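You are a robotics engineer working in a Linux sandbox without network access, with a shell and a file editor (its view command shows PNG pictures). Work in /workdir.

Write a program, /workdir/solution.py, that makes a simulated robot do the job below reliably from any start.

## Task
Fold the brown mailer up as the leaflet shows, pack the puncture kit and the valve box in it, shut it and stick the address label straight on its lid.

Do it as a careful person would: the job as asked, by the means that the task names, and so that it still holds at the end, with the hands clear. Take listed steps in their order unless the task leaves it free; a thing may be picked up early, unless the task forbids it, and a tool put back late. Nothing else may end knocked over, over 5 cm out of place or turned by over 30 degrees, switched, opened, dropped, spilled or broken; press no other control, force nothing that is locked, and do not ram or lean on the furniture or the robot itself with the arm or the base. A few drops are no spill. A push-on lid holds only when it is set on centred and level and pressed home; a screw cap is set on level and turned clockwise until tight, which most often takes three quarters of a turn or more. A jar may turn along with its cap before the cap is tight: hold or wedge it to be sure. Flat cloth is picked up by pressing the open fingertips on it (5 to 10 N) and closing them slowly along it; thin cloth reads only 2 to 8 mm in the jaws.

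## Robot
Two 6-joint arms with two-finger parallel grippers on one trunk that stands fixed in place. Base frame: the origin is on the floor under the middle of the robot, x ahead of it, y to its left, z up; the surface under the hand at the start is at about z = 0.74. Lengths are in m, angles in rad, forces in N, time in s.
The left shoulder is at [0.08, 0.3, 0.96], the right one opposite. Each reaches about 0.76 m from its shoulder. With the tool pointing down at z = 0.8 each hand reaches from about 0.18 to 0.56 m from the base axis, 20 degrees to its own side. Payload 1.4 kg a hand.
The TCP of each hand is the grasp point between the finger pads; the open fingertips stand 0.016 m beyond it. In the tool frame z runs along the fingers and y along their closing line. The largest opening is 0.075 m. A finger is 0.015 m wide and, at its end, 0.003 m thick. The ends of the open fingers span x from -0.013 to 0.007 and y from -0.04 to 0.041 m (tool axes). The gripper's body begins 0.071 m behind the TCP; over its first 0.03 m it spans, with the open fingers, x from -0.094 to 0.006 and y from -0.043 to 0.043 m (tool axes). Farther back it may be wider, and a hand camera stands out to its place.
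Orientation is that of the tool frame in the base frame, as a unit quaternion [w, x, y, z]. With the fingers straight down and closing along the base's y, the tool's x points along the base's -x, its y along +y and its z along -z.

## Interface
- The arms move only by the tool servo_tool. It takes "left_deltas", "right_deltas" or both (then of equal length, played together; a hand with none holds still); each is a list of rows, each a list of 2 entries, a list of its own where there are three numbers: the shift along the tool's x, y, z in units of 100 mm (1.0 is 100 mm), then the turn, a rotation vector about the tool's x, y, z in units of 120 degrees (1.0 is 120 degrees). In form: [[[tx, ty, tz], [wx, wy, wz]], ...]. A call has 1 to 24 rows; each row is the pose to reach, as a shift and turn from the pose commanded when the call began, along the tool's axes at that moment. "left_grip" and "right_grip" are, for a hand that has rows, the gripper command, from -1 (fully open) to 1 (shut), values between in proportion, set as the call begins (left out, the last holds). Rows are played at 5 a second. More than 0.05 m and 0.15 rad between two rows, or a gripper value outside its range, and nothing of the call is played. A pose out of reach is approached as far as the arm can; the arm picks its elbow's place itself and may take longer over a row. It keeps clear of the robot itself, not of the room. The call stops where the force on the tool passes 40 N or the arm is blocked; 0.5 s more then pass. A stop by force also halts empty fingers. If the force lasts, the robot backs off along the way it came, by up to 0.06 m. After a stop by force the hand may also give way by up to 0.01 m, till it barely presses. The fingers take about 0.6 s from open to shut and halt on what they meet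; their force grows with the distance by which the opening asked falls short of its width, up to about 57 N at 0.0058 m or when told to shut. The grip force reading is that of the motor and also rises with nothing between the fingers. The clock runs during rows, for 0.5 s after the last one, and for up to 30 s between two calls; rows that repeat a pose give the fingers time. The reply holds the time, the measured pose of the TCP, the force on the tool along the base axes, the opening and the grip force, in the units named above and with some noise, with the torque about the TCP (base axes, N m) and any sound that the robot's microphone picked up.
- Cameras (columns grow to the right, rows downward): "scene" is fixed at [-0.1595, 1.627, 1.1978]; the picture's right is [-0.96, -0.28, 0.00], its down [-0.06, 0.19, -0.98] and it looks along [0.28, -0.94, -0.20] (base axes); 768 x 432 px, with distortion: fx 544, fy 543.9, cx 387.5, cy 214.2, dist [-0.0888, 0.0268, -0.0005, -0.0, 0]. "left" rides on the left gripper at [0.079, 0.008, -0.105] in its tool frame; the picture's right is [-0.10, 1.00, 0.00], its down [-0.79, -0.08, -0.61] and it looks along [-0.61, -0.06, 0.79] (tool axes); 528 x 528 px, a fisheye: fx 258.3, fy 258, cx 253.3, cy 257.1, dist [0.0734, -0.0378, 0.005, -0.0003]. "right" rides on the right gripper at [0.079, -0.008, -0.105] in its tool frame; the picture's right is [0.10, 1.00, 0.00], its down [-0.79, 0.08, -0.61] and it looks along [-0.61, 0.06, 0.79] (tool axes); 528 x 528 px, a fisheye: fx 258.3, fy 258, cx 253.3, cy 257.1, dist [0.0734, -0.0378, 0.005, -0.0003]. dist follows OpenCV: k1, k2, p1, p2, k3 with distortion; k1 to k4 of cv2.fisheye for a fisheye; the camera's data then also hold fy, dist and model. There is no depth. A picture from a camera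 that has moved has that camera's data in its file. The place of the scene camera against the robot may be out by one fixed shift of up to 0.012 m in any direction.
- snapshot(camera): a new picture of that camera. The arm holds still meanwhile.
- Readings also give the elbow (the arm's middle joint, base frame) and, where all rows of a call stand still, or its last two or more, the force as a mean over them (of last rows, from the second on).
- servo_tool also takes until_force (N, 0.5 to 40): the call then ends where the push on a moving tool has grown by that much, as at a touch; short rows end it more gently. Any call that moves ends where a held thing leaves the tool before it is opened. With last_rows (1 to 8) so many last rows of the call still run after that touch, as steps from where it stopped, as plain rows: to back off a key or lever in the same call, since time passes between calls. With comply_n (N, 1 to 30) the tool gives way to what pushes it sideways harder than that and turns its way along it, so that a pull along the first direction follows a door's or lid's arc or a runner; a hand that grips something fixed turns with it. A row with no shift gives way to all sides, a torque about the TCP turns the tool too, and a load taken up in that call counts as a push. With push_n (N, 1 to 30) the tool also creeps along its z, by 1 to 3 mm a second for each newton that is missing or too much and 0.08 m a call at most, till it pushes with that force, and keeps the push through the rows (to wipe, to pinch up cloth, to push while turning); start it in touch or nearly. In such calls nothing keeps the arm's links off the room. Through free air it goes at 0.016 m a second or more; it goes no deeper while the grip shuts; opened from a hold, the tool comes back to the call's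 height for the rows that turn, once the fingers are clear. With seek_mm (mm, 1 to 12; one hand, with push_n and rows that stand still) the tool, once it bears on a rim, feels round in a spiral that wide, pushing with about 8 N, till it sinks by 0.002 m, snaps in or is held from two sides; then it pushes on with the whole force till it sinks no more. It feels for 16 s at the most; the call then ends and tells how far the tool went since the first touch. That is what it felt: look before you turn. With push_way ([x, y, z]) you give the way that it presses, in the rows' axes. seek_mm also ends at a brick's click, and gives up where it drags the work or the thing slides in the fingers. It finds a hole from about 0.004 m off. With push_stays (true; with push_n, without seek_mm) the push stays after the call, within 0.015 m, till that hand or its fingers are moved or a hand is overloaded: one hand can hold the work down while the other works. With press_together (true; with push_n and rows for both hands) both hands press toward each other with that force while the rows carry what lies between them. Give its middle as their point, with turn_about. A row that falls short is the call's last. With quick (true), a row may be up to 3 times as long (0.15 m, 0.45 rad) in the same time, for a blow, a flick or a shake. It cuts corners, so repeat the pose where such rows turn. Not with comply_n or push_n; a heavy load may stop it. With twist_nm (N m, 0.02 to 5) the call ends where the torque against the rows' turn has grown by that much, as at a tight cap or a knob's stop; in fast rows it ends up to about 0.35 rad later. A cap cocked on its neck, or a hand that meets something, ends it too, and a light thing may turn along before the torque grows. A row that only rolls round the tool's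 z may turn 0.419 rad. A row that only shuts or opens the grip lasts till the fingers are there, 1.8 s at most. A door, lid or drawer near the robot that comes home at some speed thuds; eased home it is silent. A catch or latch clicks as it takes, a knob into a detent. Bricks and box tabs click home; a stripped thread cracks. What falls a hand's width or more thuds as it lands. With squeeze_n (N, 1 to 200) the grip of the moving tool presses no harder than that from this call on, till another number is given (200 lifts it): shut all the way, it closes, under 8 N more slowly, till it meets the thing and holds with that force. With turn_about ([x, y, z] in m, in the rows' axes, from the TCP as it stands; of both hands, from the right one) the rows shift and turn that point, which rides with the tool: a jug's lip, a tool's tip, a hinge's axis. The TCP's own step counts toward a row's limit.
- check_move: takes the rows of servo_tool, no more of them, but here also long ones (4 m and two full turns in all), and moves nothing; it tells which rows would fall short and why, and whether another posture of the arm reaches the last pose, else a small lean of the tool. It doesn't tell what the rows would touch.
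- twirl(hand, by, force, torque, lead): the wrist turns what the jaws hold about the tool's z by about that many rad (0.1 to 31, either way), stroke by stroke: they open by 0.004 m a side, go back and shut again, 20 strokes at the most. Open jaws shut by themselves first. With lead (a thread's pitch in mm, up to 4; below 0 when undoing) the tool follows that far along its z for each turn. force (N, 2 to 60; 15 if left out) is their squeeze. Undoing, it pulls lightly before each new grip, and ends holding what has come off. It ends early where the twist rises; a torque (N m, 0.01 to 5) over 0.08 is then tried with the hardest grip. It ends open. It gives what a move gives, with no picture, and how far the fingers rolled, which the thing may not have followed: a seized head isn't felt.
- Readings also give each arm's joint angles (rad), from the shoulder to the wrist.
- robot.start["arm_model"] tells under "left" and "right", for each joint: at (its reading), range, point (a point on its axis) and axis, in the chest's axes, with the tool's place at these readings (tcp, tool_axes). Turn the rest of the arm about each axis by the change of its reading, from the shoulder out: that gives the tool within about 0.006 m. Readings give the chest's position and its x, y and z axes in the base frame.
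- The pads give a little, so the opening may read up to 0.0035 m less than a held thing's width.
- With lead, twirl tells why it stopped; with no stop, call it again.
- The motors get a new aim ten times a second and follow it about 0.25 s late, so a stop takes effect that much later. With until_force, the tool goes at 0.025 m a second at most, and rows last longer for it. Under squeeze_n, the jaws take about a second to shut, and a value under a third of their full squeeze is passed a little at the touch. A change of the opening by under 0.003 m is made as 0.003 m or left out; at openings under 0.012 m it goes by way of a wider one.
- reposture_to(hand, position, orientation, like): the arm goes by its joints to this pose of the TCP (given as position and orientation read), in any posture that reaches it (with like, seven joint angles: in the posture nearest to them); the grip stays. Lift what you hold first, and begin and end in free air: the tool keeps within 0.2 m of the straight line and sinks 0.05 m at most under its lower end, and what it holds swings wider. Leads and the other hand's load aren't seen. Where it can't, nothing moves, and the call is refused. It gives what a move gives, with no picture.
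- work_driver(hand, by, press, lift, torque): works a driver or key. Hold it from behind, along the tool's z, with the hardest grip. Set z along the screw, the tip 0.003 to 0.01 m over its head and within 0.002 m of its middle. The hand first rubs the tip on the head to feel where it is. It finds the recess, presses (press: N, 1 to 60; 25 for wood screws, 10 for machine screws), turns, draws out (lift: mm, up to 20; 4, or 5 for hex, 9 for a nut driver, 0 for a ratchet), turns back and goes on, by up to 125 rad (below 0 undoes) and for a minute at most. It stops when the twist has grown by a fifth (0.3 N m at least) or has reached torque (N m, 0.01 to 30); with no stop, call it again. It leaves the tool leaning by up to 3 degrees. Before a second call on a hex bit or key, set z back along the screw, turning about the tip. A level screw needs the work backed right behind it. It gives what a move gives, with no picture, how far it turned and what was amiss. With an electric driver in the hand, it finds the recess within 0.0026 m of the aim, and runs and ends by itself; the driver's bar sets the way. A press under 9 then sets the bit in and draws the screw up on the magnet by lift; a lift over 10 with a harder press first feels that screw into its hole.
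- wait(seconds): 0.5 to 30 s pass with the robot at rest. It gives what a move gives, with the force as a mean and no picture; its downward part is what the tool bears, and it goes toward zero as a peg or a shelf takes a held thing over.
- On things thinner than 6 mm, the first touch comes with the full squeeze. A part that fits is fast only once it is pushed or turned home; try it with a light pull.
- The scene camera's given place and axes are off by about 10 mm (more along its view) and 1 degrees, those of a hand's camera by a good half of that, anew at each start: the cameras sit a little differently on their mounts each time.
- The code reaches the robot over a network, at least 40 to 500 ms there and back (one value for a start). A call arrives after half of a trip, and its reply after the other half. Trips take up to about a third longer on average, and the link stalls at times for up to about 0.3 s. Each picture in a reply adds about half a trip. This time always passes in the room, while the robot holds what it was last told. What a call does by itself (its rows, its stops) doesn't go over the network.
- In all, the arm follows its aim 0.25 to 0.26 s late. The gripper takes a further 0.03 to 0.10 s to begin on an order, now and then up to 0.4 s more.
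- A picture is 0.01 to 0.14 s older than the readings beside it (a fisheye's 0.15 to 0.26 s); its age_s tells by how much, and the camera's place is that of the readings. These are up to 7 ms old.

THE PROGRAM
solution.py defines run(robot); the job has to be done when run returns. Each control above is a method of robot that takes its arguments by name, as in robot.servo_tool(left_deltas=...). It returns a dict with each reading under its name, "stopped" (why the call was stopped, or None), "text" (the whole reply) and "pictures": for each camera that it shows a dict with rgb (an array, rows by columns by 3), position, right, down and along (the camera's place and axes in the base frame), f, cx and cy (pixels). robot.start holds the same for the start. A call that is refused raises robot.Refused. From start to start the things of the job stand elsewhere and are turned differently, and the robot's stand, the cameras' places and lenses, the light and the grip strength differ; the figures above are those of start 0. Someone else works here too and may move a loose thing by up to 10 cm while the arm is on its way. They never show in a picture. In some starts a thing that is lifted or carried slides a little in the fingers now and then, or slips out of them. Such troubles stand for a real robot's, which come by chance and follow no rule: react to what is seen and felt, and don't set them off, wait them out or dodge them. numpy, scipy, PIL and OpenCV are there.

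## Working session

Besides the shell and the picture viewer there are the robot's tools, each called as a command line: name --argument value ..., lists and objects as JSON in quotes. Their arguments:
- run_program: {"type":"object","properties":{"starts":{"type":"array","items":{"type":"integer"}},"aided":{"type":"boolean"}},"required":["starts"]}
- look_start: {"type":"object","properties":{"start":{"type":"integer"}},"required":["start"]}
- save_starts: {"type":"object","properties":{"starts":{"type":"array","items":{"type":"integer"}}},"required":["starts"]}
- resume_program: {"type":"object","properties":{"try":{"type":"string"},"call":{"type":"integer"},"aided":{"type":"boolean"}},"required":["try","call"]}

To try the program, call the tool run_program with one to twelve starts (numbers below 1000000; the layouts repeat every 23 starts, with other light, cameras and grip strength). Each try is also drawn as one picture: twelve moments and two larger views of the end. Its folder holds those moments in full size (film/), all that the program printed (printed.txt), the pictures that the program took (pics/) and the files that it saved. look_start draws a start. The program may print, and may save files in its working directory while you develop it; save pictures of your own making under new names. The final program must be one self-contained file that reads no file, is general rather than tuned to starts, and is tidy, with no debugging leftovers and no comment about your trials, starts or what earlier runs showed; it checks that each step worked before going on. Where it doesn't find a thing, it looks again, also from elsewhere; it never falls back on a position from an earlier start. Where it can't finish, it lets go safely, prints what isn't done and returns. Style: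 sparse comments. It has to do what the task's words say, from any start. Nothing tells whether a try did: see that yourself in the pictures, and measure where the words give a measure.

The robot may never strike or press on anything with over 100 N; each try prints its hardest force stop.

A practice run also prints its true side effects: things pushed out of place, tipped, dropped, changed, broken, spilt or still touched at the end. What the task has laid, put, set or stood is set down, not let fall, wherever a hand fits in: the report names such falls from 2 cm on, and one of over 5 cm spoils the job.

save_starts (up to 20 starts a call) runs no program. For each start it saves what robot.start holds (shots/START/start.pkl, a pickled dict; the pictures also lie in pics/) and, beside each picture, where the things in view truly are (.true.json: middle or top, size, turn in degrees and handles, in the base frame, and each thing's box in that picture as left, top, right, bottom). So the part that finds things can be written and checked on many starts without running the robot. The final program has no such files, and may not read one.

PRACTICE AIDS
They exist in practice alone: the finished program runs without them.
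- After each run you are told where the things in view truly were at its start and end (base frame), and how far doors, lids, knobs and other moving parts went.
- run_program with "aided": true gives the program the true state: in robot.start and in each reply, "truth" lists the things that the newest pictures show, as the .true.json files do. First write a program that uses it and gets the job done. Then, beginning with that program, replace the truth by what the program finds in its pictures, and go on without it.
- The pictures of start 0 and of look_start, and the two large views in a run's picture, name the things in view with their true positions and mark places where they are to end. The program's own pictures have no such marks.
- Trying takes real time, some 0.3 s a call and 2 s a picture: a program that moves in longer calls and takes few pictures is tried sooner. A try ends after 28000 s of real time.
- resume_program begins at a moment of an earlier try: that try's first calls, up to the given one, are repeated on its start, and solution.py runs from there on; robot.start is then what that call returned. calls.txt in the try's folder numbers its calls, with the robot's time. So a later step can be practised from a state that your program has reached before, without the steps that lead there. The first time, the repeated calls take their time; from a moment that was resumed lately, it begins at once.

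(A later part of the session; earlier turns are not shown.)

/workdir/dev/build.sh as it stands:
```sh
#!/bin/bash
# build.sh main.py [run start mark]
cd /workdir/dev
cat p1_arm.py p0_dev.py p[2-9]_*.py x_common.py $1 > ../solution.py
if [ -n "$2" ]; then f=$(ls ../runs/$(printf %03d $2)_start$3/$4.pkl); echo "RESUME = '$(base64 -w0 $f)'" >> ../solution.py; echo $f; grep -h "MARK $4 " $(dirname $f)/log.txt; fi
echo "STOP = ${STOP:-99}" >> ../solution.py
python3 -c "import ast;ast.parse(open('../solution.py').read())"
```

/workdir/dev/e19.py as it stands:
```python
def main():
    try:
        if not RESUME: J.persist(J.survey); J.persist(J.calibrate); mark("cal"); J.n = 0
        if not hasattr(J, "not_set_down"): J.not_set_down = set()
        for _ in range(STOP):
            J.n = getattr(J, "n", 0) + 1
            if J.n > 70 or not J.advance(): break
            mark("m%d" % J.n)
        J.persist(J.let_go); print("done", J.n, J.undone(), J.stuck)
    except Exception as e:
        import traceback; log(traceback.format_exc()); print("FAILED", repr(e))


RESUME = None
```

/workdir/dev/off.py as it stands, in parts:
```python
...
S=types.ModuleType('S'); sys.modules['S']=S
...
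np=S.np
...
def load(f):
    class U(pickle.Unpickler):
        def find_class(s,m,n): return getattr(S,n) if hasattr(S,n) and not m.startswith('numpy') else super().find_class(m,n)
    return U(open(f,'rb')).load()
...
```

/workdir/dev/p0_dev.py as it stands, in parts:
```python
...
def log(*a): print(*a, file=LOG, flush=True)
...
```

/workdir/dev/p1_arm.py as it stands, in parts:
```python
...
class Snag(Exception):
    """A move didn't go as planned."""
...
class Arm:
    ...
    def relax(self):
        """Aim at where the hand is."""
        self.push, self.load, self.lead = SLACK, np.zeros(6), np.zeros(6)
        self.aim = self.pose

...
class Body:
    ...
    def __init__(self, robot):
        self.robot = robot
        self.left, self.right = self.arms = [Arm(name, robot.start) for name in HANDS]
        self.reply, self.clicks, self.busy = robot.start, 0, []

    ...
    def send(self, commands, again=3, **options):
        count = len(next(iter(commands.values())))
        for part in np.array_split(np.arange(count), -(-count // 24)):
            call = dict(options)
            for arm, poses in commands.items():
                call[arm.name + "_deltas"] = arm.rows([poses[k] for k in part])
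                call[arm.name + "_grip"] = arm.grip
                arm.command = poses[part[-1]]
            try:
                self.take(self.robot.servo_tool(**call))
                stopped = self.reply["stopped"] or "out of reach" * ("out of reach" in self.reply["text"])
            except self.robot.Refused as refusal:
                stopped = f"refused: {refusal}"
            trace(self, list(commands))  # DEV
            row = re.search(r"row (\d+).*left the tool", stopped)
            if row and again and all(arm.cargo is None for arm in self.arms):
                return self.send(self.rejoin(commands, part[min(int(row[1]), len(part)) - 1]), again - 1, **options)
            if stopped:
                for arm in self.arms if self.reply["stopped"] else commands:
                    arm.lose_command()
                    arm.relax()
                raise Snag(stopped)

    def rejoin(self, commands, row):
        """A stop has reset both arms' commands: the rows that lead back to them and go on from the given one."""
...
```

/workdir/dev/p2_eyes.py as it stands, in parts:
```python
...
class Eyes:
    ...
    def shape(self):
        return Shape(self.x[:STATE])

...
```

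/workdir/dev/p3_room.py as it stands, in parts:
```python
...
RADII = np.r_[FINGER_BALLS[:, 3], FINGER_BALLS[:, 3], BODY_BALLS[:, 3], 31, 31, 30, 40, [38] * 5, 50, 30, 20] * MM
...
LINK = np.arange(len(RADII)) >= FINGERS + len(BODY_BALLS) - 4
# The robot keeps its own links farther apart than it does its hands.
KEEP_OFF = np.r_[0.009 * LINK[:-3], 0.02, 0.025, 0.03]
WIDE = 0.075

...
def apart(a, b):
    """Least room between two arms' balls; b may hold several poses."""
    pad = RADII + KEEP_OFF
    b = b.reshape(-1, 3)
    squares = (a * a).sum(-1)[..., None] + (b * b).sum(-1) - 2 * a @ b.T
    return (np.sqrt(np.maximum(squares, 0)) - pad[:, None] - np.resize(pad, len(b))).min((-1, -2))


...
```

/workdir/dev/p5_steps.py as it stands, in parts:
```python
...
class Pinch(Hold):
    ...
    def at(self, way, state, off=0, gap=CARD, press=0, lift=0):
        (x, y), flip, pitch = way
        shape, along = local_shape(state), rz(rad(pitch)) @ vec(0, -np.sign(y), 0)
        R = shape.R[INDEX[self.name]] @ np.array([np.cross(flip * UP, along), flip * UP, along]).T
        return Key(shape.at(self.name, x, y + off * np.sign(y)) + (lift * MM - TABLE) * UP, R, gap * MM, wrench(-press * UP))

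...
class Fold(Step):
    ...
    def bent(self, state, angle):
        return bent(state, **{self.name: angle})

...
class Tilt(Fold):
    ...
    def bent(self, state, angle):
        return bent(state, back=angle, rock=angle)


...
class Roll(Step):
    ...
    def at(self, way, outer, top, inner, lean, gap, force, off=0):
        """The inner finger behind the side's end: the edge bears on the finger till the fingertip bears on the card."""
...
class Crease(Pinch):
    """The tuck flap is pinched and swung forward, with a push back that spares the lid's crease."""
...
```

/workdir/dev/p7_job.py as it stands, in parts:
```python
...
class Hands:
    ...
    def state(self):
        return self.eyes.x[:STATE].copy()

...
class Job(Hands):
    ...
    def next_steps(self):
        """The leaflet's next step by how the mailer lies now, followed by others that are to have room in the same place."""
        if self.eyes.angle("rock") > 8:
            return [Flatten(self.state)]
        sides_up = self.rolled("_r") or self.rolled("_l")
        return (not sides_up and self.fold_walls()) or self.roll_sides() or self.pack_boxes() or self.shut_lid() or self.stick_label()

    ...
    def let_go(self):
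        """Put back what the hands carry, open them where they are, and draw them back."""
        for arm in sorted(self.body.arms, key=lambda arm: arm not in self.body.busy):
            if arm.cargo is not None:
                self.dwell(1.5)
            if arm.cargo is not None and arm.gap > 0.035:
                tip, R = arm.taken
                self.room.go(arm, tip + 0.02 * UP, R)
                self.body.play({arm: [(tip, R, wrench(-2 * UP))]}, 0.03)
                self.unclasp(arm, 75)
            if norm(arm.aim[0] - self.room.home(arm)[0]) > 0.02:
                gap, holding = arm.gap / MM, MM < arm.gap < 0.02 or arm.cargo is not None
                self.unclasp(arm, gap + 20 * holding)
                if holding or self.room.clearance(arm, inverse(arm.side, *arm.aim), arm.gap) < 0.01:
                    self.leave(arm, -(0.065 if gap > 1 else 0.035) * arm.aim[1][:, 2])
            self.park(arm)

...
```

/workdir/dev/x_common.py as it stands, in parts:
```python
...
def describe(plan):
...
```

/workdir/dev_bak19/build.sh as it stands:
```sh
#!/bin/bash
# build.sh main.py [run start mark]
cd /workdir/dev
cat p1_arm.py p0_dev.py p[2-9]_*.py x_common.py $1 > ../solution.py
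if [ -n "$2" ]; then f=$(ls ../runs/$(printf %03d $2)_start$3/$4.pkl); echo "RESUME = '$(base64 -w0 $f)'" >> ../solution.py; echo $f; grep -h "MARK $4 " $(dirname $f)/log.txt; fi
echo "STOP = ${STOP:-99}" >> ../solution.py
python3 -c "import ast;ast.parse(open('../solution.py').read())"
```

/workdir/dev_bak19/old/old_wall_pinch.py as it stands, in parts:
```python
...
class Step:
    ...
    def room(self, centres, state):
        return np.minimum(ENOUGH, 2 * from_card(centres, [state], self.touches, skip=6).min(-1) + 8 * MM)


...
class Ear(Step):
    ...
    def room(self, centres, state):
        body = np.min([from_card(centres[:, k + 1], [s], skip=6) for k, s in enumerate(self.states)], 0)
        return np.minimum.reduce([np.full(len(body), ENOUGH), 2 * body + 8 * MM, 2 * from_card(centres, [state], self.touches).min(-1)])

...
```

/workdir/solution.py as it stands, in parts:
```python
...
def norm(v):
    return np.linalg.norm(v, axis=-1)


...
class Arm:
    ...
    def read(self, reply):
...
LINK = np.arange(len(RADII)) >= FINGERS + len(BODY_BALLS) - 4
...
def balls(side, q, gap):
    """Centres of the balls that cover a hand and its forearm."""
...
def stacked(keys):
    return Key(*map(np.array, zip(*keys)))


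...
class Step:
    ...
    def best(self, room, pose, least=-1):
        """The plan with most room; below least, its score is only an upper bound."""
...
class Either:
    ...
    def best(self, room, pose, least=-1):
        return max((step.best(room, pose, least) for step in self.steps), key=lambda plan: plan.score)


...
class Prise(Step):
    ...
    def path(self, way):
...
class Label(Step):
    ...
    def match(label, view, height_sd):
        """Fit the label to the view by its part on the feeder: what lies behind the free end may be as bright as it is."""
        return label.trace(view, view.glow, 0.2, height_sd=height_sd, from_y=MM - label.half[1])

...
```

```bash
cd /workdir && sed -n 135,238p dev/p3_room.py; sed -n '/^class Crease/,/^class Shut/p' dev/p5_steps.py; sed -n '/^class Hold/,/^class Step/p' dev/p4_plan.py | head -120; grep -l "meet the other arm" runs/0[6-9]*/log.txt | head -20
```

```text
    def swayed(self, scores):
        return scores - np.maximum(scores, 0) * self.whim * self.chance.random(np.shape(scores))

    def on_table(self, points):
        """How far the points are inside the table's edge."""
        return (self.table.half - np.abs((points - self.table.centre) @ rz(self.table.yaw)))[..., :2].min(-1)

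    def set_off(self, view, hide=True):
        """Mark where the view has bare table behind the mailer, and what other things may hide."""
        view.backdrop = np.zeros_like(view.clear)
        cv2.fillPoly(view.backdrop, [np.int32(view.project(self.table.outline(0.015)))], 1)
        for name, block in [("shelf", SHELF), *self.blocks.items()]:
            view.paint(view.clear if hide and name in ("shelf", "feeder") else view.backdrop, block.frame())
        return view

    def other(self, arm):
        return self.body.arms[arm.side > 0]

    def standing(self, arm):
        return balls(arm.side, np.array([inverse(arm.side, *pose) for pose in (arm.aim, arm.command)]), arm.gap)

    def free(self, centres):
        """Room between the balls and everything but the mailer, the other arm and, for fingers, the table."""
        room = SHELF.distance(centres) - SHELF_MARGIN
        room[..., FINGERS:] = np.minimum(room, centres[..., 2] - TABLE)[..., FINGERS:]
        room[..., 0] = np.minimum(room[..., 0], self.on_table(centres[..., 0, :]) + 0.02 + 10 * np.maximum(centres[..., 0, 2] - TABLE - 8 * MM, 0))
        for block in self.blocks.values():
            room = np.minimum(room, block.distance(centres))
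        return (room - RADII).min(-1)

    def clearance(self, arm, q, gap):
        centres, shapes = balls(arm.side, q, gap), self.eyes.shapes
        near = np.min([centres[..., 2] - TABLE] + [card_distance(shape, centres) for shape in shapes], 0) - RADII
        room = [near.min(-1), self.free(centres), apart(centres, self.standing(self.other(arm)))]
        if arm.cargo is not None:
            tip, R = forward(arm.side, q)
            points = tip[..., None, :] + arm.cargo @ np.swapaxes(R, -1, -2)
            room += [card_distance(shapes[0], points).min(-1)] + [block.distance(points).min(-1) for block in self.blocks.values()]
        return np.min(room, 0)

    def home(self, arm):
        return vec(0.27, 0.34 * arm.side, 0.97), DOWN

    def way_out(self, arm, q, gap):
        """Joint angles, a short step apart, that lead from a tight place toward free air."""
        first, way = forward(arm.side, q)[0], [q]
        for _ in range(14):
            tip, R = forward(arm.side, way[-1])
            tips = tip + 0.01 * unit(self.chance.normal(size=(150, 3)))
            q = inverse(arm.side, tips, Rotation.from_rotvec(self.chance.normal(0, 0.04, (150, 3))).as_matrix() @ R)
            way.append(q[np.argmax(np.minimum(self.clearance(arm, q, gap), 0.3 * leeway(q)) + 0.15 * norm(tips - first))])
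        return way[2::2]

    def route(self, arm, goal, gap, margin=0.018, detours=0):
        """Joint angles along a short way to the goal that keeps clear; it may be tight only near its ends."""
        side, poses = arm.side, [arm.aim, goal, self.home(arm)]
        for (tip, R), length in product(poses[:2], (0.03, 0.07, 0.13, 0.22)):
            back = unit((foot(side) - tip) * vec(1, 1, 0))
            for way in (UP, -R[:, 2], unit(UP + back), unit(UP - self.eyes.shape.R[0][:, 1]), unit(vec(0, side, 0.4)), unit(UP - back)):
                poses.append((tip + length * way, R))
            poses.append((tip + length * UP + 0.3 * length * back, tool(deg(np.arctan2(-back[1], -back[0])), 25)))
        nodes = np.array([inverse(side, *pose) for pose in poses])
        if detours:
            more = nodes[self.chance.integers(2, size=400)] + self.chance.normal(size=(400, 6)) * self.chance.uniform(0.05, 0.45, (400, 1))
            nodes = np.vstack([nodes, more[self.clearance(arm, more, gap) > margin][:detours], *[self.way_out(arm, q, gap) for q in nodes[:2]]])
        nodes = np.vstack([nodes[:2], nodes[2:][leeway(nodes[2:]) > 0.03]])
        ends = balls(side, nodes[:2], gap)
        tight = self.clearance(arm, nodes[:2], gap) - 1.5 * MM
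        marks = balls(side, nodes, gap)[:, [0, FINGERS - 1, FINGERS + 15, -12]]
        lengths = norm(marks[:, None] - marks[None]).max(-1) + 0.02 * norm(nodes[:, None] - nodes[None])

        def steps(i, j):
            return nodes[i] + np.linspace(0, 1, int(lengths[i, j] / 0.008) + 2)[1:, None] * (nodes[j] - nodes[i])

        def lack(i, j):
            q = steps(i, j)
            gone = norm(balls(side, q, gap)[:, None, :FINGERS] - ends[None, :, :FINGERS]).max(-1)
            needed = np.minimum(margin, (tight + 0.12 * gone).min(1))
            return max(0, (needed - self.clearance(arm, q, gap)).max())

        queue, reached = [(0, 0, False, [0])], set()
        while True:
            _, cost, checked, way = heappop(queue)
            if way[-1] in reached:
                continue
            if not checked and len(way) > 1:
                cost += 100 * lack(*way[-2:])
                heappush(queue, (cost + lengths[way[-1], 1], cost, True, way))
                continue
            if way[-1] == 1:
                log("   route", way, "cost %.2f" % cost, "tight", tight * 1e3, "DETOUR" * bool(detours))  # DEV
                legs = list(zip(way, way[1:]))
                short = max(lack(*leg) for leg in legs)
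                if not detours and short > 0.006:
                    return self.route(arm, goal, gap, margin, 40)
                if short > 0.012 and tight[1] < min(tight[0], 0.04):
                    raise Snag(f"the {arm.name} hand has no clear way")
                return np.vstack([steps(*leg) for leg in legs])
            reached.add(way[-1])
            for j in set(range(len(nodes))) - reached:
                onward = cost + lengths[way[-1], j] + 0.02
                heappush(queue, (onward + lengths[j, 1], onward, False, way + [j]))

class Crease(Pinch):
    """The tuck flap is pinched and swung forward, with a push back that spares the lid's crease."""
    spots = [(0.4, 0.03, -120), (0.4, -0.03, -60)]

    def __init__(self, state, angle):
        self.name, self.wall, self.squeeze, self.after = "tuck", None, 30, {"lid": 0, "tuck": spring_back(angle) + 6}
        self.marks = np.linspace(deg(state[[2 + INDEX["lid"], 2 + INDEX["tuck"]]]), (-3, angle), 6)
        ways = list(product([(x, 256) for x in (-20, 0, 20)], (1, -1), range(-40, 41, 10)))
        states = [state] + [bent(state, lid=lid, tuck=tuck) for lid, tuck in self.marks[1::2]]
        keys = stacked([stacked([self.at(way, state, 40, 36)] + [self.at(way, s) for s in states[1:]]) for way in ways])
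        centres = hand_balls(*keys[:3])
        room = np.min([from_card(centres[:, k], [s], ["tuck"], skip=3) for k, s in enumerate(states)], 0)
        self.offer(ways, keys, states, 2 * room - 1e-4 * np.abs([way[2] for way in ways]))
        self.hold = on_side_wall(states)

    def do(self, job, arm, way, seat):
        self.grip(job, arm, way)
        keys = [self.at(way, bent(job.state, lid=lid, tuck=tuck))._replace(push=wrench((0, 1.2, -1.5))) for lid, tuck in self.marks]
        for key in keys[1:]:
            job.follow(arm, [key], 0.05, 1)
        job.dwell(3)
        job.eyes.expect(6, **self.after)
        job.follow(arm, keys[-2:-1], 0.05, 1)
        self.release(job, arm, way)


class Shut(Step):
class Hold(Step):
    """Ways for a hand to keep the mailer in place; the last key of each is the one that is held."""

    def seats(self, room, arm, pose, states):
        ease, centres, as_told = ease_at(room, arm, self.keys, pose)
        ease = np.minimum(ease.min(1), self.merit)
        some = np.argsort(-ease)[:250]
        links = [links_from_card(centres[some, -1], state, pose) for state in states]
        return some, np.min([ease[some]] + links, 0), as_told[some, -1]


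# ---------------------------------------------------------------- where to put the mailer

GRID = np.stack(np.meshgrid(np.arange(0.27, 0.64, 0.015), np.arange(-0.245, 0.36, 0.015), rad(np.arange(-180, 180, 7.5)),
                            indexing="ij"), -1)


def wrap(angle):
    return (angle + np.pi) % (2 * np.pi) - np.pi


def between(a, b, count):
    step = b - a
    step[2] = wrap(step[2])
    return a + np.linspace(0, 1, count)[:, None] * step


def travel(a, b):
    return norm((b - a)[..., :2]) + 0.15 * np.abs(wrap((b - a)[..., 2]))


def lack_of_room(steps, room, pose, enough=np.inf):
    """By how much the tightest of the steps falls short; the reckoning ends once that passes enough."""
    lack = -np.inf if room.shunned is None else 0.01 - travel(room.shunned, pose[:3]) / 6
    for step in steps:
        if lack < enough:
            lack = max(lack, step.need - step.best(room, pose, step.need - enough).score)
    return lack


class Floor:
    """The poses to which the mailer, folded as it is, can be slid without meeting anything."""

    def __init__(self, room, state):
        self.room, self.start = room, state[:3]
        shape, outside = local_shape(state), np.ones((400, 400), np.uint8)
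        for R, t, outline in zip(shape.R, shape.t, OUTLINES):
            cv2.fillConvexPoly(outside, np.int32(np.round((outline @ R[:2, :2].T + t[:2]) / (2 * MM) + 200)), 0)
        self.field = cv2.distanceTransform(outside, cv2.DIST_L2, 5) * 2 * MM
        self.feet = vec(*product((-0.083, 0.083), (-0.062, 0.062), [0]), shape.at("back", 0, 116) * vec(1, 1, 0))
        self.things = np.vstack([block.outline() for block in room.blocks.values()] + [vec(0.1, 0, 0)])
        self.poses = np.vstack([GRID.reshape(-1, 3), self.start])
        clear = np.concatenate([self.clearance(part) for part in np.array_split(self.poses, 20)])
        index = np.arange(len(self.poses) - 1).reshape(GRID.shape[:3])
        near = np.flatnonzero(travel(self.start, self.poses) < 0.03)
        pairs = [(index[1:], index[:-1]), (index[:, 1:], index[:, :-1]), (index, np.roll(index, 1, 2)),
                 (near, np.full_like(near, len(self.poses) - 1))]
        a, b = (np.concatenate([pair[k].ravel() for pair in pairs]) for k in (0, 1))
        tight = np.minimum(clear[a], clear[b])
        a, b, tight = (v[tight > min(0.012, clear[-1] - 2 * MM)] for v in (a, b, tight))
        cost = (travel(self.poses[a], self.poses[b]) + 1e-6) * (1 + 200 * np.maximum(0.025 - tight, 0))
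        self.cost, self.before = dijkstra(coo_matrix((cost, (a, b)), (len(clear),) * 2), False, len(clear) - 1, True)
        self.cost[:-1][clear[:-1] < 0.014] = np.inf

    def distance(self, poses, points):
        """From the card, with the mailer at each pose, to the nearest of the points."""
        local = (points - poses[..., None, :]) @ rz(poses[..., 2])
        cells = np.clip(np.round(local[..., :2] / (2 * MM) + 200).astype(int), 0, 399)
        return self.field[cells[..., 1], cells[..., 0]].min(-1)

    def clearance(self, poses):
        feet = self.feet @ rz(-poses[..., 2]) + poses[..., None, :]
        return np.minimum(self.distance(poses, self.things), self.room.on_table(feet).min(-1) + 0.01)

    def way_to(self, goal):
        """Poses along a way to the goal, in as few straight slides as may be."""
        stops = [np.where(np.isfinite(self.cost), travel(goal, self.poses), np.inf).argmin()]
        while self.before[stops[-1]] >= 0:
            stops.append(self.before[stops[-1]])
        stops, way = self.poses[stops], [self.start]
        while len(stops) > 1:
            for k, stop in enumerate(stops[:-1]):
                leg = between(way[-1], stop, int(travel(way[-1], stop) / 0.008) + 2)
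                if self.clearance(leg).min() > min(self.clearance(stops[k:]).min(), 0.025) - 3 * MM:
                    break
            way, stops = way + list(leg[1:]), stops[:k + 1]
        return np.array(way)

    def place_for(self, steps):
        """A pose at which the steps have room, or the roomiest found; poses near one that fails are tried late."""
        spots = np.array(steps[0].spots) * (1, 1, rad(1))
        doubt = 0.3 * self.cost + travel(self.poses[:, None], spots).min(1) + 0.15 * self.room.whim * self.room.chance.random(len(self.cost))
        best = lack_of_room(steps, self.room, self.start) - 2 * MM, self.start
        for tries in range(150):
            k = doubt.argmin()
            if best[0] <= max(tries - 25, 0) * 0.08 * MM or not np.isfinite(doubt[k]):
                break
            lack = lack_of_room(steps, self.room, self.poses[k], best[0])
            log("    try", self.poses[k] * (1e3, 1e3, deg(1)), "lack %.1f" % (lack * 1e3))  # DEV
            if lack < max(best[0] - MM, 1e-9):
                best = lack, self.poses[k]
            doubt += (0.02 + 5 * min(lack, 0.02)) * np.exp(-(travel(self.poses, self.poses[k]) / 0.05) ** 2)
        return best[1]
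runs/062_start0/log.txt
runs/063_start5/log.txt
runs/076_start3/log.txt
runs/079_start5/log.txt
runs/080_start16/log.txt
runs/084_start33/log.txt
runs/084_start36/log.txt
runs/084_start40/log.txt
runs/085_start49/log.txt
runs/085_start52/log.txt
runs/099_start105/log.txt
```

```bash
cd /workdir && ls runs/099_start105/film | tail -4; python3 -c "
import cv2,glob
im=cv2.imread('runs/099_start105/film.png'); print(im.shape); h=im.shape[0]; cv2.imwrite('tmp/a.png',im[int(h*0.58):])"; sed -n '/^class Step/,/^class Either/p' dev/p4_plan.py | head -90
```

```text
08_1122s.png
09_1312s.png
10_1620s.png
11_1871s.png
(1000, 1280, 3)
class Step:
    """One piece of work: the ways to go about it, the keys of each, and how the other hand may hold the mailer."""
    hold, angle, after = None, None, {}
    # The room that it wants, and poses of the mailer (x, y, yaw in degrees) near which it tends to have it.
    need, spots = 0.016, [(0.42, 0.04, -90)]

    @property
    def title(self):
        return f"{type(self).__name__.lower()} {self.name}"

    def offer(self, ways, keys, states, merit, choices=60):
        """Keep the ways for which the mailer itself leaves most room; each key goes with a state of the mailer."""
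        best = np.argsort(-merit)[:min(choices, (merit > 0).sum() + 1)]
        self.ways, self.keys, self.states, self.merit = [ways[k] for k in best], pick(keys, best), states, merit[best]

    def frames(self, pose):
        return pose

    def ease(self, room, arm, keys, pose):
        ease, centres, as_told = ease_at(room, arm, keys, self.frames(pose))
        links = [links_from_card(centres[:, k], state, pose) for k, state in enumerate(self.states)]
        return np.minimum(ease, np.transpose(links)), as_told

    def candidates(self, room, arm, pose):
        ease, centres = self.ease(room, arm, self.keys, pose)
        return [(min(e, ENOUGH, m) + 0.1 * (min(e, 0.05) + m), arm, *rest)
                for e, m, *rest in zip(ease.min(1), self.merit, self.ways, centres)]

    def headroom(self, pose):
        """The room that the card itself has to swing in under the robot's shelf."""
        points = np.vstack([contour for state in self.states for contour in Shape(np.r_[pose[:3], state[3:]]).contours])
        return SHELF.distance(points).min() - 0.035

    def best(self, room, pose, least=-1):
        """The plan with most room; below least, its score is only an upper bound."""
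        found = [way for arm in room.body.arms for way in self.candidates(room, arm, pose)]
        best, seats, headroom = Plan(-1, self, None, None, None), {}, self.headroom(pose)
        for score, arm, way, worker in sorted([(room.swayed(f[0]), *f[1:]) for f in found], key=lambda f: -f[0])[:10]:
            score, seat = min(score, headroom), None
            if self.hold and score > max(best.score, least):
                if arm not in seats:
                    seats[arm] = self.hold.seats(room, room.other(arm), pose, self.states[::2])
                some, ease, centres = seats[arm]
                ease = room.swayed(np.min([ease] + [apart(centres, pose) for pose in worker], 0))
                seat = self.hold.ways[some[ease.argmax()]]
                score = min(score, min(ease.max(), ENOUGH) + 0.2 * ease.max())
            if score > best.score:
                best = Plan(score, self, arm, way, seat)
        return best

    def perform(self, job, arm, way, seat):
        holder = job.room.other(arm)
        job.park(arm if self.hold else holder)
        if self.hold:
            self.hold.take(job, holder, seat)
        self.do(job, arm, way, seat)
        job.eyes.expect(10, **self.after)
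        if self.hold:
            job.park(arm)
            self.hold.release(job, holder, seat)


class Either:
```

View /workdir/tmp/a.png

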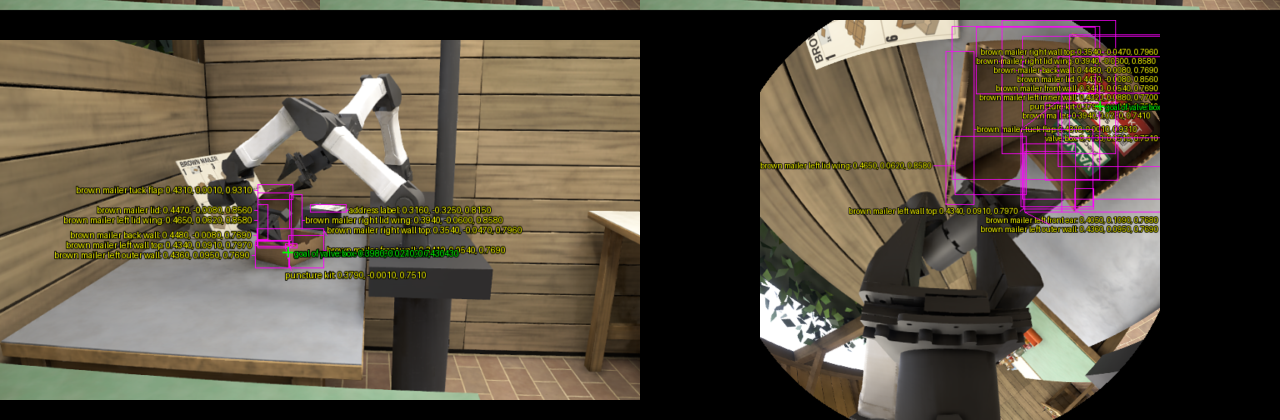

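```bash
cd /workdir && for r in 084_start33 084_start36 084_start40 085_start49 085_start52; do echo == $r; grep -B3 -A7 -m1 "meet the other arm" runs/$r/log.txt | cut -c1-200; grep -c "meet the other arm" runs/$r/log.txt; done 2>/dev/null | head -70; grep -h -o "(row [0-9]*: [a-z' ]*" runs/08[0-9]*/log.txt runs/099*/log.txt | sed 's/.*: //' | sort | uniq -c; sed -n '/^class Press/,/^def on_side/p' dev/p5_steps.py | head -60
```

```text
== 084_start33
720 r [-21.3  15.  208.4] e [-1.3 -0.1 -3.4] F [ 1.  1. -2.] g 40.3/0  
   route [0, 10, 1] cost 0.63 tight [ 14.7 115.3] 
721 r [-22.8  15.2 233.1] e [-396.5  -66.5    3.1] F [-1.  0. -2.] g 40.3/0 w[62.6 -1.7 68.4] 
   !! None ['right hand out of reach, approached as far as the arm can: row 3 (row 3: the arm would meet the other arm; short by 0.005 m and 0.0 rad)']
SNAG Snag out of reach
722 r [-23.   15.2 233.3] e [-0.2 -0.   0.2] F [-0.  0. -1.] g 40.3/0  
   route [0, 21, 1] cost 0.58 tight [ 21.8 115.3] 
723 r [213.2 138.6 237.5] e [-160.5   56.9    7.5] F [ 0. -1. -2.] g 40.3/0 w[37.  -3.9 46.4] 
724 r [375.4  77.9 235.2] e [ 1.6 -3.8  5.2] F [-1. -0. -1.] g 40.3/0 w[ 0.8  1.3 -0.3] 
726 l [-78.2   1.3  61. ] e [4.5 3.9 3. ] F [-4.  1. 16.] g 0.0/46 w[ 1.3 -2.3 -0. ] 
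727 l [-93.1  -9.6  88.5] e [4.7 1.8 0.2] F [ 1. -1. -1.] g 0.0/46  kit=(375, -3, 751, 149, 0) box=(407, 52, 751, -31, 0)
1
== 084_start36
765 r [-20.3  47.6 189.1] e [-0.3  0.5  1.1] F [ 3. -0.  0.] g 2.2/31  mailer=(399, 24, 742, -121, 0) box=(410, 53, 751, 134, 0) tuck=53 lid=1
766 r [-20.4  47.7 189.3] e [-0.4  0.6  1.3] F [ 0.  0. -0.] g 40.3/0  mailer=(399, 24, 741, -121, 0) kit=(379, -2, 751, 149, 0) box=(410, 52, 751, 134, 0) tuck=51
767 r [-21.   27.8 199.5] e [ -1.   12.9 -12.2] F [ 1.  1. -2.] g 40.3/0  
   !! None ['right hand out of reach, approached as far as the arm can: row 4 (row 4: the arm would meet the other arm; short by 0.006 m and 0.0 rad)']
SNAG Snag out of reach
768 r [-21.2  27.9 200.1] e [-0.2  0.2  0.6] F [ 0.  1. -1.] g 40.3/0  
769 r [ 10.2 -20.  240.3] e [-1.8 -2.8  7.4] F [-1.  1.  0.] g 40.3/0  
   route [0, 14, 1] cost 0.55 tight [ 32.3 115.3] 
770 r [375.7  75.3 232.6] e [-1.1 -3.4  2.6] F [-1. -0. -1.] g 40.3/0  back=90
772 l [-79.  -33.6  60.4] e [4.2 2.3 2.3] F [-2.  1. 16.] g 0.0/40 w[ 1.1 -2.2  0.2] 
773 l [-99.  -36.2  85.5] e [ 1.7 -0.3 -2.8] F [ 1. -0. -1.] g 0.0/40  
1
== 084_start40
824 r [-20.5  15.3 209.6] e [-0.5  0.1 -2.2] F [ 1.  1. -2.] g 40.3/0  
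   route [0, 10, 1] cost 0.63 tight [ 14.5 115.3] 
825 r [-22.   15.2 213.7] e [-397.7  -65.2  -16.3] F [-1.  0. -2.] g 40.3/0 w[63.1 -2.1 68. ] mailer=(389, 27, 741, -120, 0)
   !! None ['right hand out of reach, approached as far as the arm can: row 2 (row 2: the arm would meet the other arm; short by 0.012 m and 0.0 rad)']
SNAG Snag out of reach
826 r [-21.8  15.9 214.8] e [0.3 0.7 1.1] F [-0.  0. -1.] g 40.3/0  
   route [0, 3, 21, 1] cost 0.62 tight [ 14.9 115.3] 
827 r [-21.9  15.8 214.9] e [-397.5  -64.6  -15.1] F [-1.  0. -1.] g 40.3/0 w[63.1 -2.  67.9] 
   !! None ['right hand out of reach, approached as far as the arm can: row 1 (row 1: the arm would meet the other arm; short by 0.012 m and 0.017 rad)']
SNAG Snag out of reach
828 r [-21.5  15.9 215.8] e [0.4 0.1 0.9] F [ 0.  0. -1.] g 40.3/0  
3
== 085_start49
819 r [-20.6  14.7 209.4] e [-0.6 -0.7 -2.5] F [-0.  1. -1.] g 40.3/0  
   route [0, 10, 1] cost 0.63 tight [ 14.2 115.3] 
820 r [-21.5  14.4 211.1] e [-396.2  -63.1  -18.9] F [ 1.  1. -2.] g 40.3/0 w[63.  -1.6 68.7] 
   !! None ['right hand out of reach, approached as far as the arm can: row 1 (row 1: the arm would meet the other arm; short by 0.003 m and 0.0 rad)']
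SNAG Snag out of reach
821 r [-21.   14.9 212.3] e [0.5 0.5 1.3] F [ 1. -0. -1.] g 40.3/0  
   route [0, 10, 1] cost 0.63 tight [ 14.3 115.3] 
822 r [-21.1  14.9 212.5] e [-395.7  -62.6  -17.5] F [ 1.  0. -1.] g 40.3/0 w[63.  -1.4 68.3] 
   !! None ['right hand out of reach, approached as far as the arm can: row 1 (row 1: the arm would meet the other arm; short by 0.012 m and 0.017 rad)']
SNAG Snag out of reach
823 r [-21.2  15.2 213.5] e [-0.1  0.3  0.9] F [-0. -0. -1.] g 40.3/0  
3
== 085_start52
781 r [-22.2  17.1 210.7] e [-2.2  1.3 -1.2] F [ 0.  1. -2.] g 40.3/0  
   route [0, 10, 1] cost 0.63 tight [ 14.3 115.3] 
782 r [-21.8  15.9 225.9] e [-396.8  -64.9   -4.1] F [ 0.  1. -0.] g 40.3/0 w[63.2 -2.  68.6] 
   !! None ['right hand out of reach, approached as far as the arm can: row 3 (row 3: the arm would meet the other arm; short by 0.015 m and 0.0 rad)']
SNAG Snag out of reach
783 r [-21.9  16.1 228.8] e [-0.1  0.1  2.8] F [-0.  1. -2.] g 40.3/0  
   route [0, 12, 1] cost 0.59 tight [ 19.2 115.3] 
784 r [200.9 127.2 237.6] e [-174.1   46.3    7.6] F [ 0. -0. -0.] g 40.3/0 w[32.8 -7.  42.8] 
785 r [375.   77.4 235. ] e [ 0.  -3.4  5. ] F [-1.  3.  1.] g 40.3/0  
787 l [-76.6   1.6  60.4] e [5.6 2.  2.5] F [-2. -0. 14.] g 0.0/45 w[ 1.4 -2.7 -0.3] mailer=(383, 16, 741, -122, 0)
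788 l [-92.7  -8.7  87.8] e [ 4.7  0.4 -0.5] F [ 0.  1. -2.] g 0.0/45  
1
      1 the arm can't take that pose from this posture
     17 the arm would meet the other arm
class Press(Hold):
    """A fingertip presses on the card."""

    def __init__(self, states, points, force, height=CARD, tilts=TILTS):
        ways = [stylus((*point, height), R, -force * UP) for point in points for R in tilts]
        keys = pick(stacked(ways), (slice(None), None))
        room = 2 * from_card(hand_balls(*keys[:3]), states, skip=3)[:, 0] - MM
        self.offer(ways, keys, states, np.minimum(room, 0.028 - 0.025 * (1 + keys.R[:, 0, 2, 2])), len(ways))

    def take(self, job, arm, seat):
        job.approach(arm, slack(seat)._replace(tip=seat.tip + 10 * MM * UP))
        job.follow(arm, [slack(seat), seat], 0.02)
        job.eyes.moved()

    def release(self, job, arm, seat):
        job.leave(arm, -0.03 * arm.aim[1][:, 2])


class Pinch(Hold):
    """A standing panel is pinched from above; if a wall is named, that is then brought to the angle."""

    def __init__(self, states, name, points, force=0, wall=None, angle=0, squeeze=22):
        self.name, self.wall, self.angle, self.force, self.squeeze = name, wall, angle, force, squeeze
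        self.after = {wall: np.clip(angle, -2, 89)} if wall else {}
        ways, state = list(product(points, (1, -1), (-55, -45, -30, -15, 0, 15, 30, 45, 55))), states[0]
        upright = self.stood(state, angle)
        keys = stacked([stacked([self.at(way, state, 40, 36), self.at(way, state, 0, 36), self.at(way, upright, press=force)]) for way in ways])
        centres = hand_balls(*keys[:3])
        room = np.minimum(from_card(centres[:, :2], [state], [name], skip=3).min(1), from_card(centres[:, 2], states[1:] + [upright], [name], skip=3))
        self.offer(ways, keys, [state, state, upright], 2 * room - 1e-4 * np.abs([way[2] for way in ways]), len(ways))

    def stood(self, state, angle):
        return bent(state, **{self.wall: angle}) if self.wall else state

    def at(self, way, state, off=0, gap=CARD, press=0, lift=0):
        (x, y), flip, pitch = way
        shape, along = local_shape(state), rz(rad(pitch)) @ vec(0, -np.sign(y), 0)
        R = shape.R[INDEX[self.name]] @ np.array([np.cross(flip * UP, along), flip * UP, along]).T
        return Key(shape.at(self.name, x, y + off * np.sign(y)) + (lift * MM - TABLE) * UP, R, gap * MM, wrench(-press * UP))

    def grip(self, job, arm, way):
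        job.approach(arm, self.at(way, job.state, 40, 36))
        job.follow(arm, [self.at(way, job.state, 0, 36)], 0.04)
        job.body.settle(arm)
        job.squeeze(arm, self.squeeze)
        job.eyes.moved(3 * MM, 3)

    def take(self, job, arm, way):
        self.grip(job, arm, way)
        if self.wall:
            angles = np.linspace(job.eyes.angle(self.wall), self.angle, 3)
            job.follow(arm, [self.at(way, self.stood(job.state, angle), press=3) for angle in angles], 0.03, 1)
            job.eyes.expect(3, **{self.wall: self.angle})
        else:
            job.follow(arm, [self.at(way, job.state, press=self.force)], 0.03, 1)

    def release(self, job, arm, way):
        job.follow(arm, [self.at(way, job.state)], 0.03, 1)
        job.unclasp(arm, 40)
        job.follow(arm, [self.at(way, job.state, 40, 40)], 0.05)
```

```bash
cd /workdir/dev && ./build.sh e19.py && cat > ../tmp/mt.py <<'E'
exec(open('/workdir/dev/off.py').read())
import re
pad=S.RADII+S.KEEP_OFF
print('n',len(pad),'FINGERS',S.FINGERS,'LINK from',S.LINK.argmax())
bad,good=[],[]
for d in sorted(glob.glob('/workdir/runs/08[45]_*')+glob.glob('/workdir/runs/099_*')):
    if not os.path.exists(d+'/rec.pkl'): continue
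    rec=pickle.load(open(d+'/rec.pkl','rb')); L=open(d+'/log.txt').read().split('\n')
    calls={int(L[i-1].split()[0]) for i,l in enumerate(L) if 'meet the other' in l}
    last={}
    for r in rec:
        last[r[1]]=r
        if len(last)==2:
            isbad=r[0] in calls
            ql,qr=[(last[n][3] if isbad and n==r[1] else last[n][2]) for n in ('left','right')]
            (bad if isbad else good).append((d[-12:],r[0],ql,qr))
def D(e):
    a,b=S.balls(1,e[2],0.02),S.balls(-1,e[3],0.02)
    return S.norm(a[:,None]-b[None])-pad[:,None]-pad[None]
seen=set()
for e in bad:
    if e[0] in seen: continue
    seen.add(e[0]); d=D(e); o=np.argsort(d.ravel())[:6]
    print(e[0],e[1],[(int(k//len(pad)),int(k%len(pad)),round(d.ravel()[k]*1e3)) for k in o])
pickle.dump((bad,good),open('/workdir/tmp/mt.pkl','wb'))
G=np.array([np.float32(D(e)) for e in good if D(e).min()<0.04]); print(len(good),len(G))
B=np.array([D(e) for e in bad])
m=B.max(0)
for k in np.argsort(m.ravel())[:12]:
    i,j=divmod(k,len(pad)); g=np.sort(np.minimum(G[:,i,j],G[:,j,i]))
    print(i,j,'bad range',round(B[:,i,j].min()*1e3),round(m[i,j]*1e3),'good lowest',np.round(g[[0,5,20,50,100]]*1e3))
E
python3 ../tmp/mt.py; cp ../tmp/final_093.py ../solution.py; sed -n '/^def ease_at/,/^class Step/p' p4_plan.py
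```

```text
n 57 FINGERS 26 LINK from 41
/084_start33 721 [(54, 46, 29), (53, 46, 41), (52, 46, 44), (50, 25, 46), (50, 12, 47), (54, 45, 48)]
/084_start36 767 [(54, 46, 27), (53, 46, 38), (52, 46, 40), (50, 25, 41), (54, 45, 45), (50, 12, 47)]
/084_start40 825 [(54, 46, 20), (53, 46, 36), (54, 45, 39), (52, 46, 44), (51, 25, 44), (50, 25, 45)]
/085_start49 820 [(54, 46, 20), (53, 46, 36), (54, 45, 40), (51, 25, 42), (52, 46, 43), (50, 25, 44)]
/085_start52 782 [(54, 46, 32), (52, 46, 35), (53, 46, 38), (50, 25, 40), (49, 25, 45), (50, 12, 46)]
099_start105 744 [(54, 46, 21), (53, 46, 35), (54, 45, 40), (52, 46, 41), (50, 25, 42), (51, 25, 44)]
25868 1279
54 46 bad range 20 32 good lowest [15. 21. 29. 56. 91.]
53 46 bad range 35 41 good lowest [35. 35. 41. 60. 93.]
52 46 bad range 35 46 good lowest [24. 32. 41. 55. 83.]
50 25 bad range 40 46 good lowest [ 34.  41.  50. 101. 124.]
54 45 bad range 39 51 good lowest [ 35.  40.  49.  77. 113.]
51 27 bad range 48 53 good lowest [ 46.  48.  56. 119. 139.]
51 25 bad range 42 54 good lowest [ 40.  43.  53. 122. 143.]
51 26 bad range 46 55 good lowest [ 46.  47.  56. 105. 126.]
50 12 bad range 46 57 good lowest [ 45.  47.  56. 118. 138.]
50 24 bad range 50 57 good lowest [ 46.  51.  59. 104. 131.]
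50 26 bad range 48 58 good lowest [ 38.  53.  59.  83. 110.]
51 12 bad range 48 59 good lowest [ 43.  48.  57. 134. 157.]
def ease_at(room, arm, keys, pose):
    """The room that an arm has at the keys, and the balls that it fills, and the same with its links where they are commanded to."""
    q = inverse(arm.side, *placed(keys, pose))
    told = q + joint_loads(arm.side, q, keys.push @ rz(-pose[..., 2])) * (1 / STIFFNESS + FLEX)
    centres, as_told = balls(arm.side, q, keys.gap), balls(arm.side, told, keys.gap)
    ease = np.minimum.reduce([0.1 * leeway(q), leeway(q), 0.1 * leeway(told) + 0.01, room.free(centres),
                              (SHELF.distance(as_told) - SHELF_MARGIN - RADII).min(-1)])
    return ease, centres, np.where(LINK[:, None], as_told, centres)


def links_from_card(centres, state, pose):
    return (card_distance(Shape(np.r_[pose[:3], state[3:]]), centres[..., LINK, :]) - RADII[LINK]).min(-1)


class Step:
```

```bash
cd /workdir && python3 - <<'E'
p='dev/p3_room.py'; s=open(p).read()
s=s.replace('''# The robot keeps its own links farther apart than it does its hands.
KEEP_OFF = np.r_[0.009 * LINK[:-3], 0.02, 0.025, 0.03]
''','''# The robot keeps its own links farther apart than it does its hands, and a wrist's motor farthest from an elbow.
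KEEP_OFF = RADII + np.r_[0.009 * LINK[:-3], 0.02, 0.025, 0.03]
MOTOR, ELBOW, BERTH = -11, -3, KEEP_OFF[:, None] + KEEP_OFF
BERTH[[MOTOR, ELBOW], [ELBOW, MOTOR]] += 0.026
''')
s=s.replace('''    pad = RADII + KEEP_OFF
    b = b.reshape(-1, 3)''','''    b = b.reshape(-1, 3)''')
s=s.replace("- pad[:, None] - np.resize(pad, len(b))).min((-1, -2))","- np.tile(BERTH, len(b) // len(BERTH))).min((-1, -2))")
open(p,'w').write(s)
p='dev/p1_arm.py'; s=open(p).read()
s=s.replace('''                    arm.relax()
                raise Snag(stopped)''','''                    arm.relax()
                if "meet the other arm" in self.reply["text"]:
                    self.first_out = [arm for arm in self.arms if arm not in commands]
                raise Snag(stopped)''')
s=s.replace("self.busy","self.first_out")
open(p,'w').write(s)
p='dev/p7_job.py'; s=open(p).read()
s=s.replace("self.body.busy","self.body.first_out")
open(p,'w').write(s)
E
grep -n "busy\|KEEP_OFF\|ELBOW\|MOTOR\|BERTH\|first_out" dev/p[1-9]*.py; cd dev && ./build.sh e19.py && cat > ../tmp/mt2.py <<'E'
exec(open('/workdir/dev/off.py').read())
import re
S.log=lambda *a:None
new=S.BERTH.copy(); old=S.KEEP_OFF[:,None]+S.KEEP_OFF
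for d in sorted(glob.glob('/workdir/runs/099_*'))+['/workdir/runs/085_start49','/workdir/runs/085_start52']:
    L=open(d+'/log.txt').read().split('\n'); m=None
    for l in L:
        if l.startswith('MARK'): m=l.split()[1]
        if re.match('PLAN (Crease|Shut|Wing)',l) and m:
            c,J,T,_=load(f'{d}/{m}.pkl'); S.J,S.B,S.E=J,J.body,J.eyes; J.room.whim=0
            if not hasattr(J,'not_set_down'): J.not_set_down=set()
            st=J.next_steps()[0]; out=[]
            for S.BERTH in (old,new):
                p=st.best(J.room,J.state); out.append('%.1f %s'%(p.score*1e3,S.describe(p)))
            if out[0]!=out[1]: print(d[-12:],st.title,round(np.degrees(J.state[2])),out,flush=True)
E
timeout 500 python3 ../tmp/mt2.py; cp ../tmp/final_093.py ../solution.py
```

```text
dev/p1_arm.py:298:        self.reply, self.clicks, self.first_out = robot.start, 0, []
dev/p1_arm.py:311:        arms = self.first_out = list(paths)
dev/p1_arm.py:342:                    self.first_out = [arm for arm in self.arms if arm not in commands]
dev/p3_room.py:16:KEEP_OFF = RADII + np.r_[0.009 * LINK[:-3], 0.02, 0.025, 0.03]
dev/p3_room.py:17:MOTOR, ELBOW, BERTH = -11, -3, KEEP_OFF[:, None] + KEEP_OFF
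dev/p3_room.py:18:BERTH[[MOTOR, ELBOW], [ELBOW, MOTOR]] += 0.026
dev/p3_room.py:117:    return (np.sqrt(np.maximum(squares, 0)) - np.tile(BERTH, len(b) // len(BERTH))).min((-1, -2))
dev/p7_job.py:386:        for arm in sorted(self.body.arms, key=lambda arm: arm not in self.body.first_out):
099_start102 crease tuck -121 ['23.5 [(-20, 256), 1, -30] seat [-81. -35.  58.] (90, 0, -30)', '23.5 [(-20, 256), 1, -30] seat [-81. -35.  58.] (120, 0, -30)']
```

```bash
cd /workdir && python3 - <<'E'
p='dev/p5_steps.py'; s=open(p).read()
s=s.replace('''        states = [state] + [bent(state, lid=lid, tuck=tuck) for lid, tuck in self.marks[1::2]]
        keys = stacked([stacked([self.at(way, state, 40, 36)] + [self.at(way, s) for s in states[1:]]) for way in ways])
''','''        states = [state] + [bent(state, lid=lid, tuck=tuck) for lid, tuck in self.marks[1::2]] + [bent(state, **self.after)]
        keys = stacked([stacked([self.at(way, state, 40, 36)] + [self.at(way, s) for s in states[1:-1]] + [self.at(way, states[-1], 40, 40)])
                        for way in ways])
''')
open(p,'w').write(s)
E
cd dev && ./build.sh e19.py && cat > ../tmp/mt2.py <<'E'
exec(open('/workdir/dev/off.py').read())
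import re
S.log=lambda *a:None
for d in sorted(glob.glob('/workdir/runs/099_*'))+['/workdir/runs/085_start49','/workdir/runs/085_start52']+['/workdir/runs/084_start%d'%n for n in (33,36,40)]:
    L=open(d+'/log.txt').read().split('\n'); m=None
    for l in L:
        if l.startswith('MARK'): m=l.split()[1]
        if re.match('PLAN (Crease)',l) and m:
            c,J,T,_=load(f'{d}/{m}.pkl'); S.J,S.B,S.E=J,J.body,J.eyes; J.room.whim=0
            st=S.Crease(J.state,92); p=st.best(J.room,J.state)
            print(d[-12:],round(np.degrees(J.state[2])),l[17:],'->','%.1f %s %s'%(p.score*1e3,p.arm.name,S.describe(p)),flush=True)
E
timeout 500 python3 ../tmp/mt2.py; cp ../tmp/final_093.py ../solution.py
```

```text
099_start102 -121 23.5 right [(-20, 256), 1, -30] seat [-81. -35.  58.] (90, 0, -30) -> 23.5 right [(-20, 256), 1, -30] seat [-81. -35.  58.] (120, 0, -30)
099_start103 -119 24.9 right [(-20, 256), 1, -30] seat [-81. -35.  58.] (90, 0, -30) -> 24.9 right [(-20, 256), 1, -30] seat [-81. -35.  58.] (120, 0, -30)
099_start105 -119 23.3 right [(-20, 256), 1, -30] seat [-81. -35.  58.] (90, 0, -30) -> 23.3 right [(-20, 256), 1, -30] seat [-81. -35.  58.] (120, 0, -30)
099_start106 -120 23.8 right [(-20, 256), 1, -30] seat [-81. -35.  58.] (120, 0, -30) -> 23.8 right [(-20, 256), 1, -30] seat [-81. -35.  58.] (120, 0, -30)
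099_start109 241 24.9 right [(-20, 256), 1, -30] seat [-81.   0.  58.] (120, 0, -30) -> 24.9 right [(-20, 256), 1, -30] seat [-81. -35.  58.] (120, 0, -30)
099_start110 600 23.6 right [(-20, 256), 1, -30] seat [-81.   0.  58.] (120, 0, -30) -> 23.6 right [(-20, 256), 1, -30] seat [-81. -35.  58.] (120, 0, -30)
099_start111 240 24.8 right [(-20, 256), 1, -30] seat [-81. -35.  58.] (120, 0, -30) -> 24.7 right [(-20, 256), 1, -30] seat [-82. -29.  60.] (90, 20, -30)
099_start116 -120 24.9 right [(-20, 256), 1, -30] seat [-81.   0.  58.] (120, 0, -30) -> 24.9 right [(-20, 256), 1, -30] seat [-81. -35.  58.] (120, 0, -30)
/099_start45 -120 24.2 right [(-20, 256), 1, -30] seat [-81.   0.  58.] (120, 0, -30) -> 24.2 right [(-20, 256), 1, -30] seat [-81. -35.  58.] (120, 0, -30)
/099_start90 -119 25.4 right [(0, 256), 1, -40] seat [-81. -35.  58.] (120, 0, -15) -> 25.4 right [(0, 256), 1, -40] seat [-81. -35.  58.] (120, 0, -15)
/099_start91 -120 24.9 right [(-20, 256), 1, -30] seat [-81. -35.  58.] (120, 0, -30) -> 24.9 right [(-20, 256), 1, -30] seat [-81. -35.  58.] (120, 0, -30)
/099_start97 240 24.4 right [(-20, 256), 1, -30] seat [-81. -35.  58.] (120, 0, -30) -> 24.4 right [(-20, 256), 1, -30] seat [-81. -35.  58.] (120, 0, -30)
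/085_start49 -120 24.3 right [(-20, 256), 1, -30] seat [-81. -35.  58.] (90, 0, -30) -> 24.3 right [(-20, 256), 1, -30] seat [-81. -35.  58.] (120, 0, -30)
/085_start52 -120 24.9 right [(-20, 256), 1, -30] seat [-81.   0.  58.] (120, 0, -30) -> 24.9 right [(-20, 256), 1, -30] seat [-81. -35.  58.] (120, 0, -30)
/084_start33 -120 23.4 right [(-20, 256), 1, -30] seat [-81.   0.  58.] (120, 0, -30) -> 23.4 right [(-20, 256), 1, -30] seat [-81. -35.  58.] (120, 0, -30)
/084_start36 -120 24.9 right [(-20, 256), 1, -30] seat [-81. -35.  58.] (90, 0, -30) -> 24.9 right [(-20, 256), 1, -30] seat [-81. -35.  58.] (120, 0, -30)
/084_start40 240 24.9 right [(-20, 256), 1, -30] seat [-81. -35.  58.] (90, 0, -30) -> 24.9 right [(-20, 256), 1, -30] seat [-81. -35.  58.] (120, 0, -30)
```

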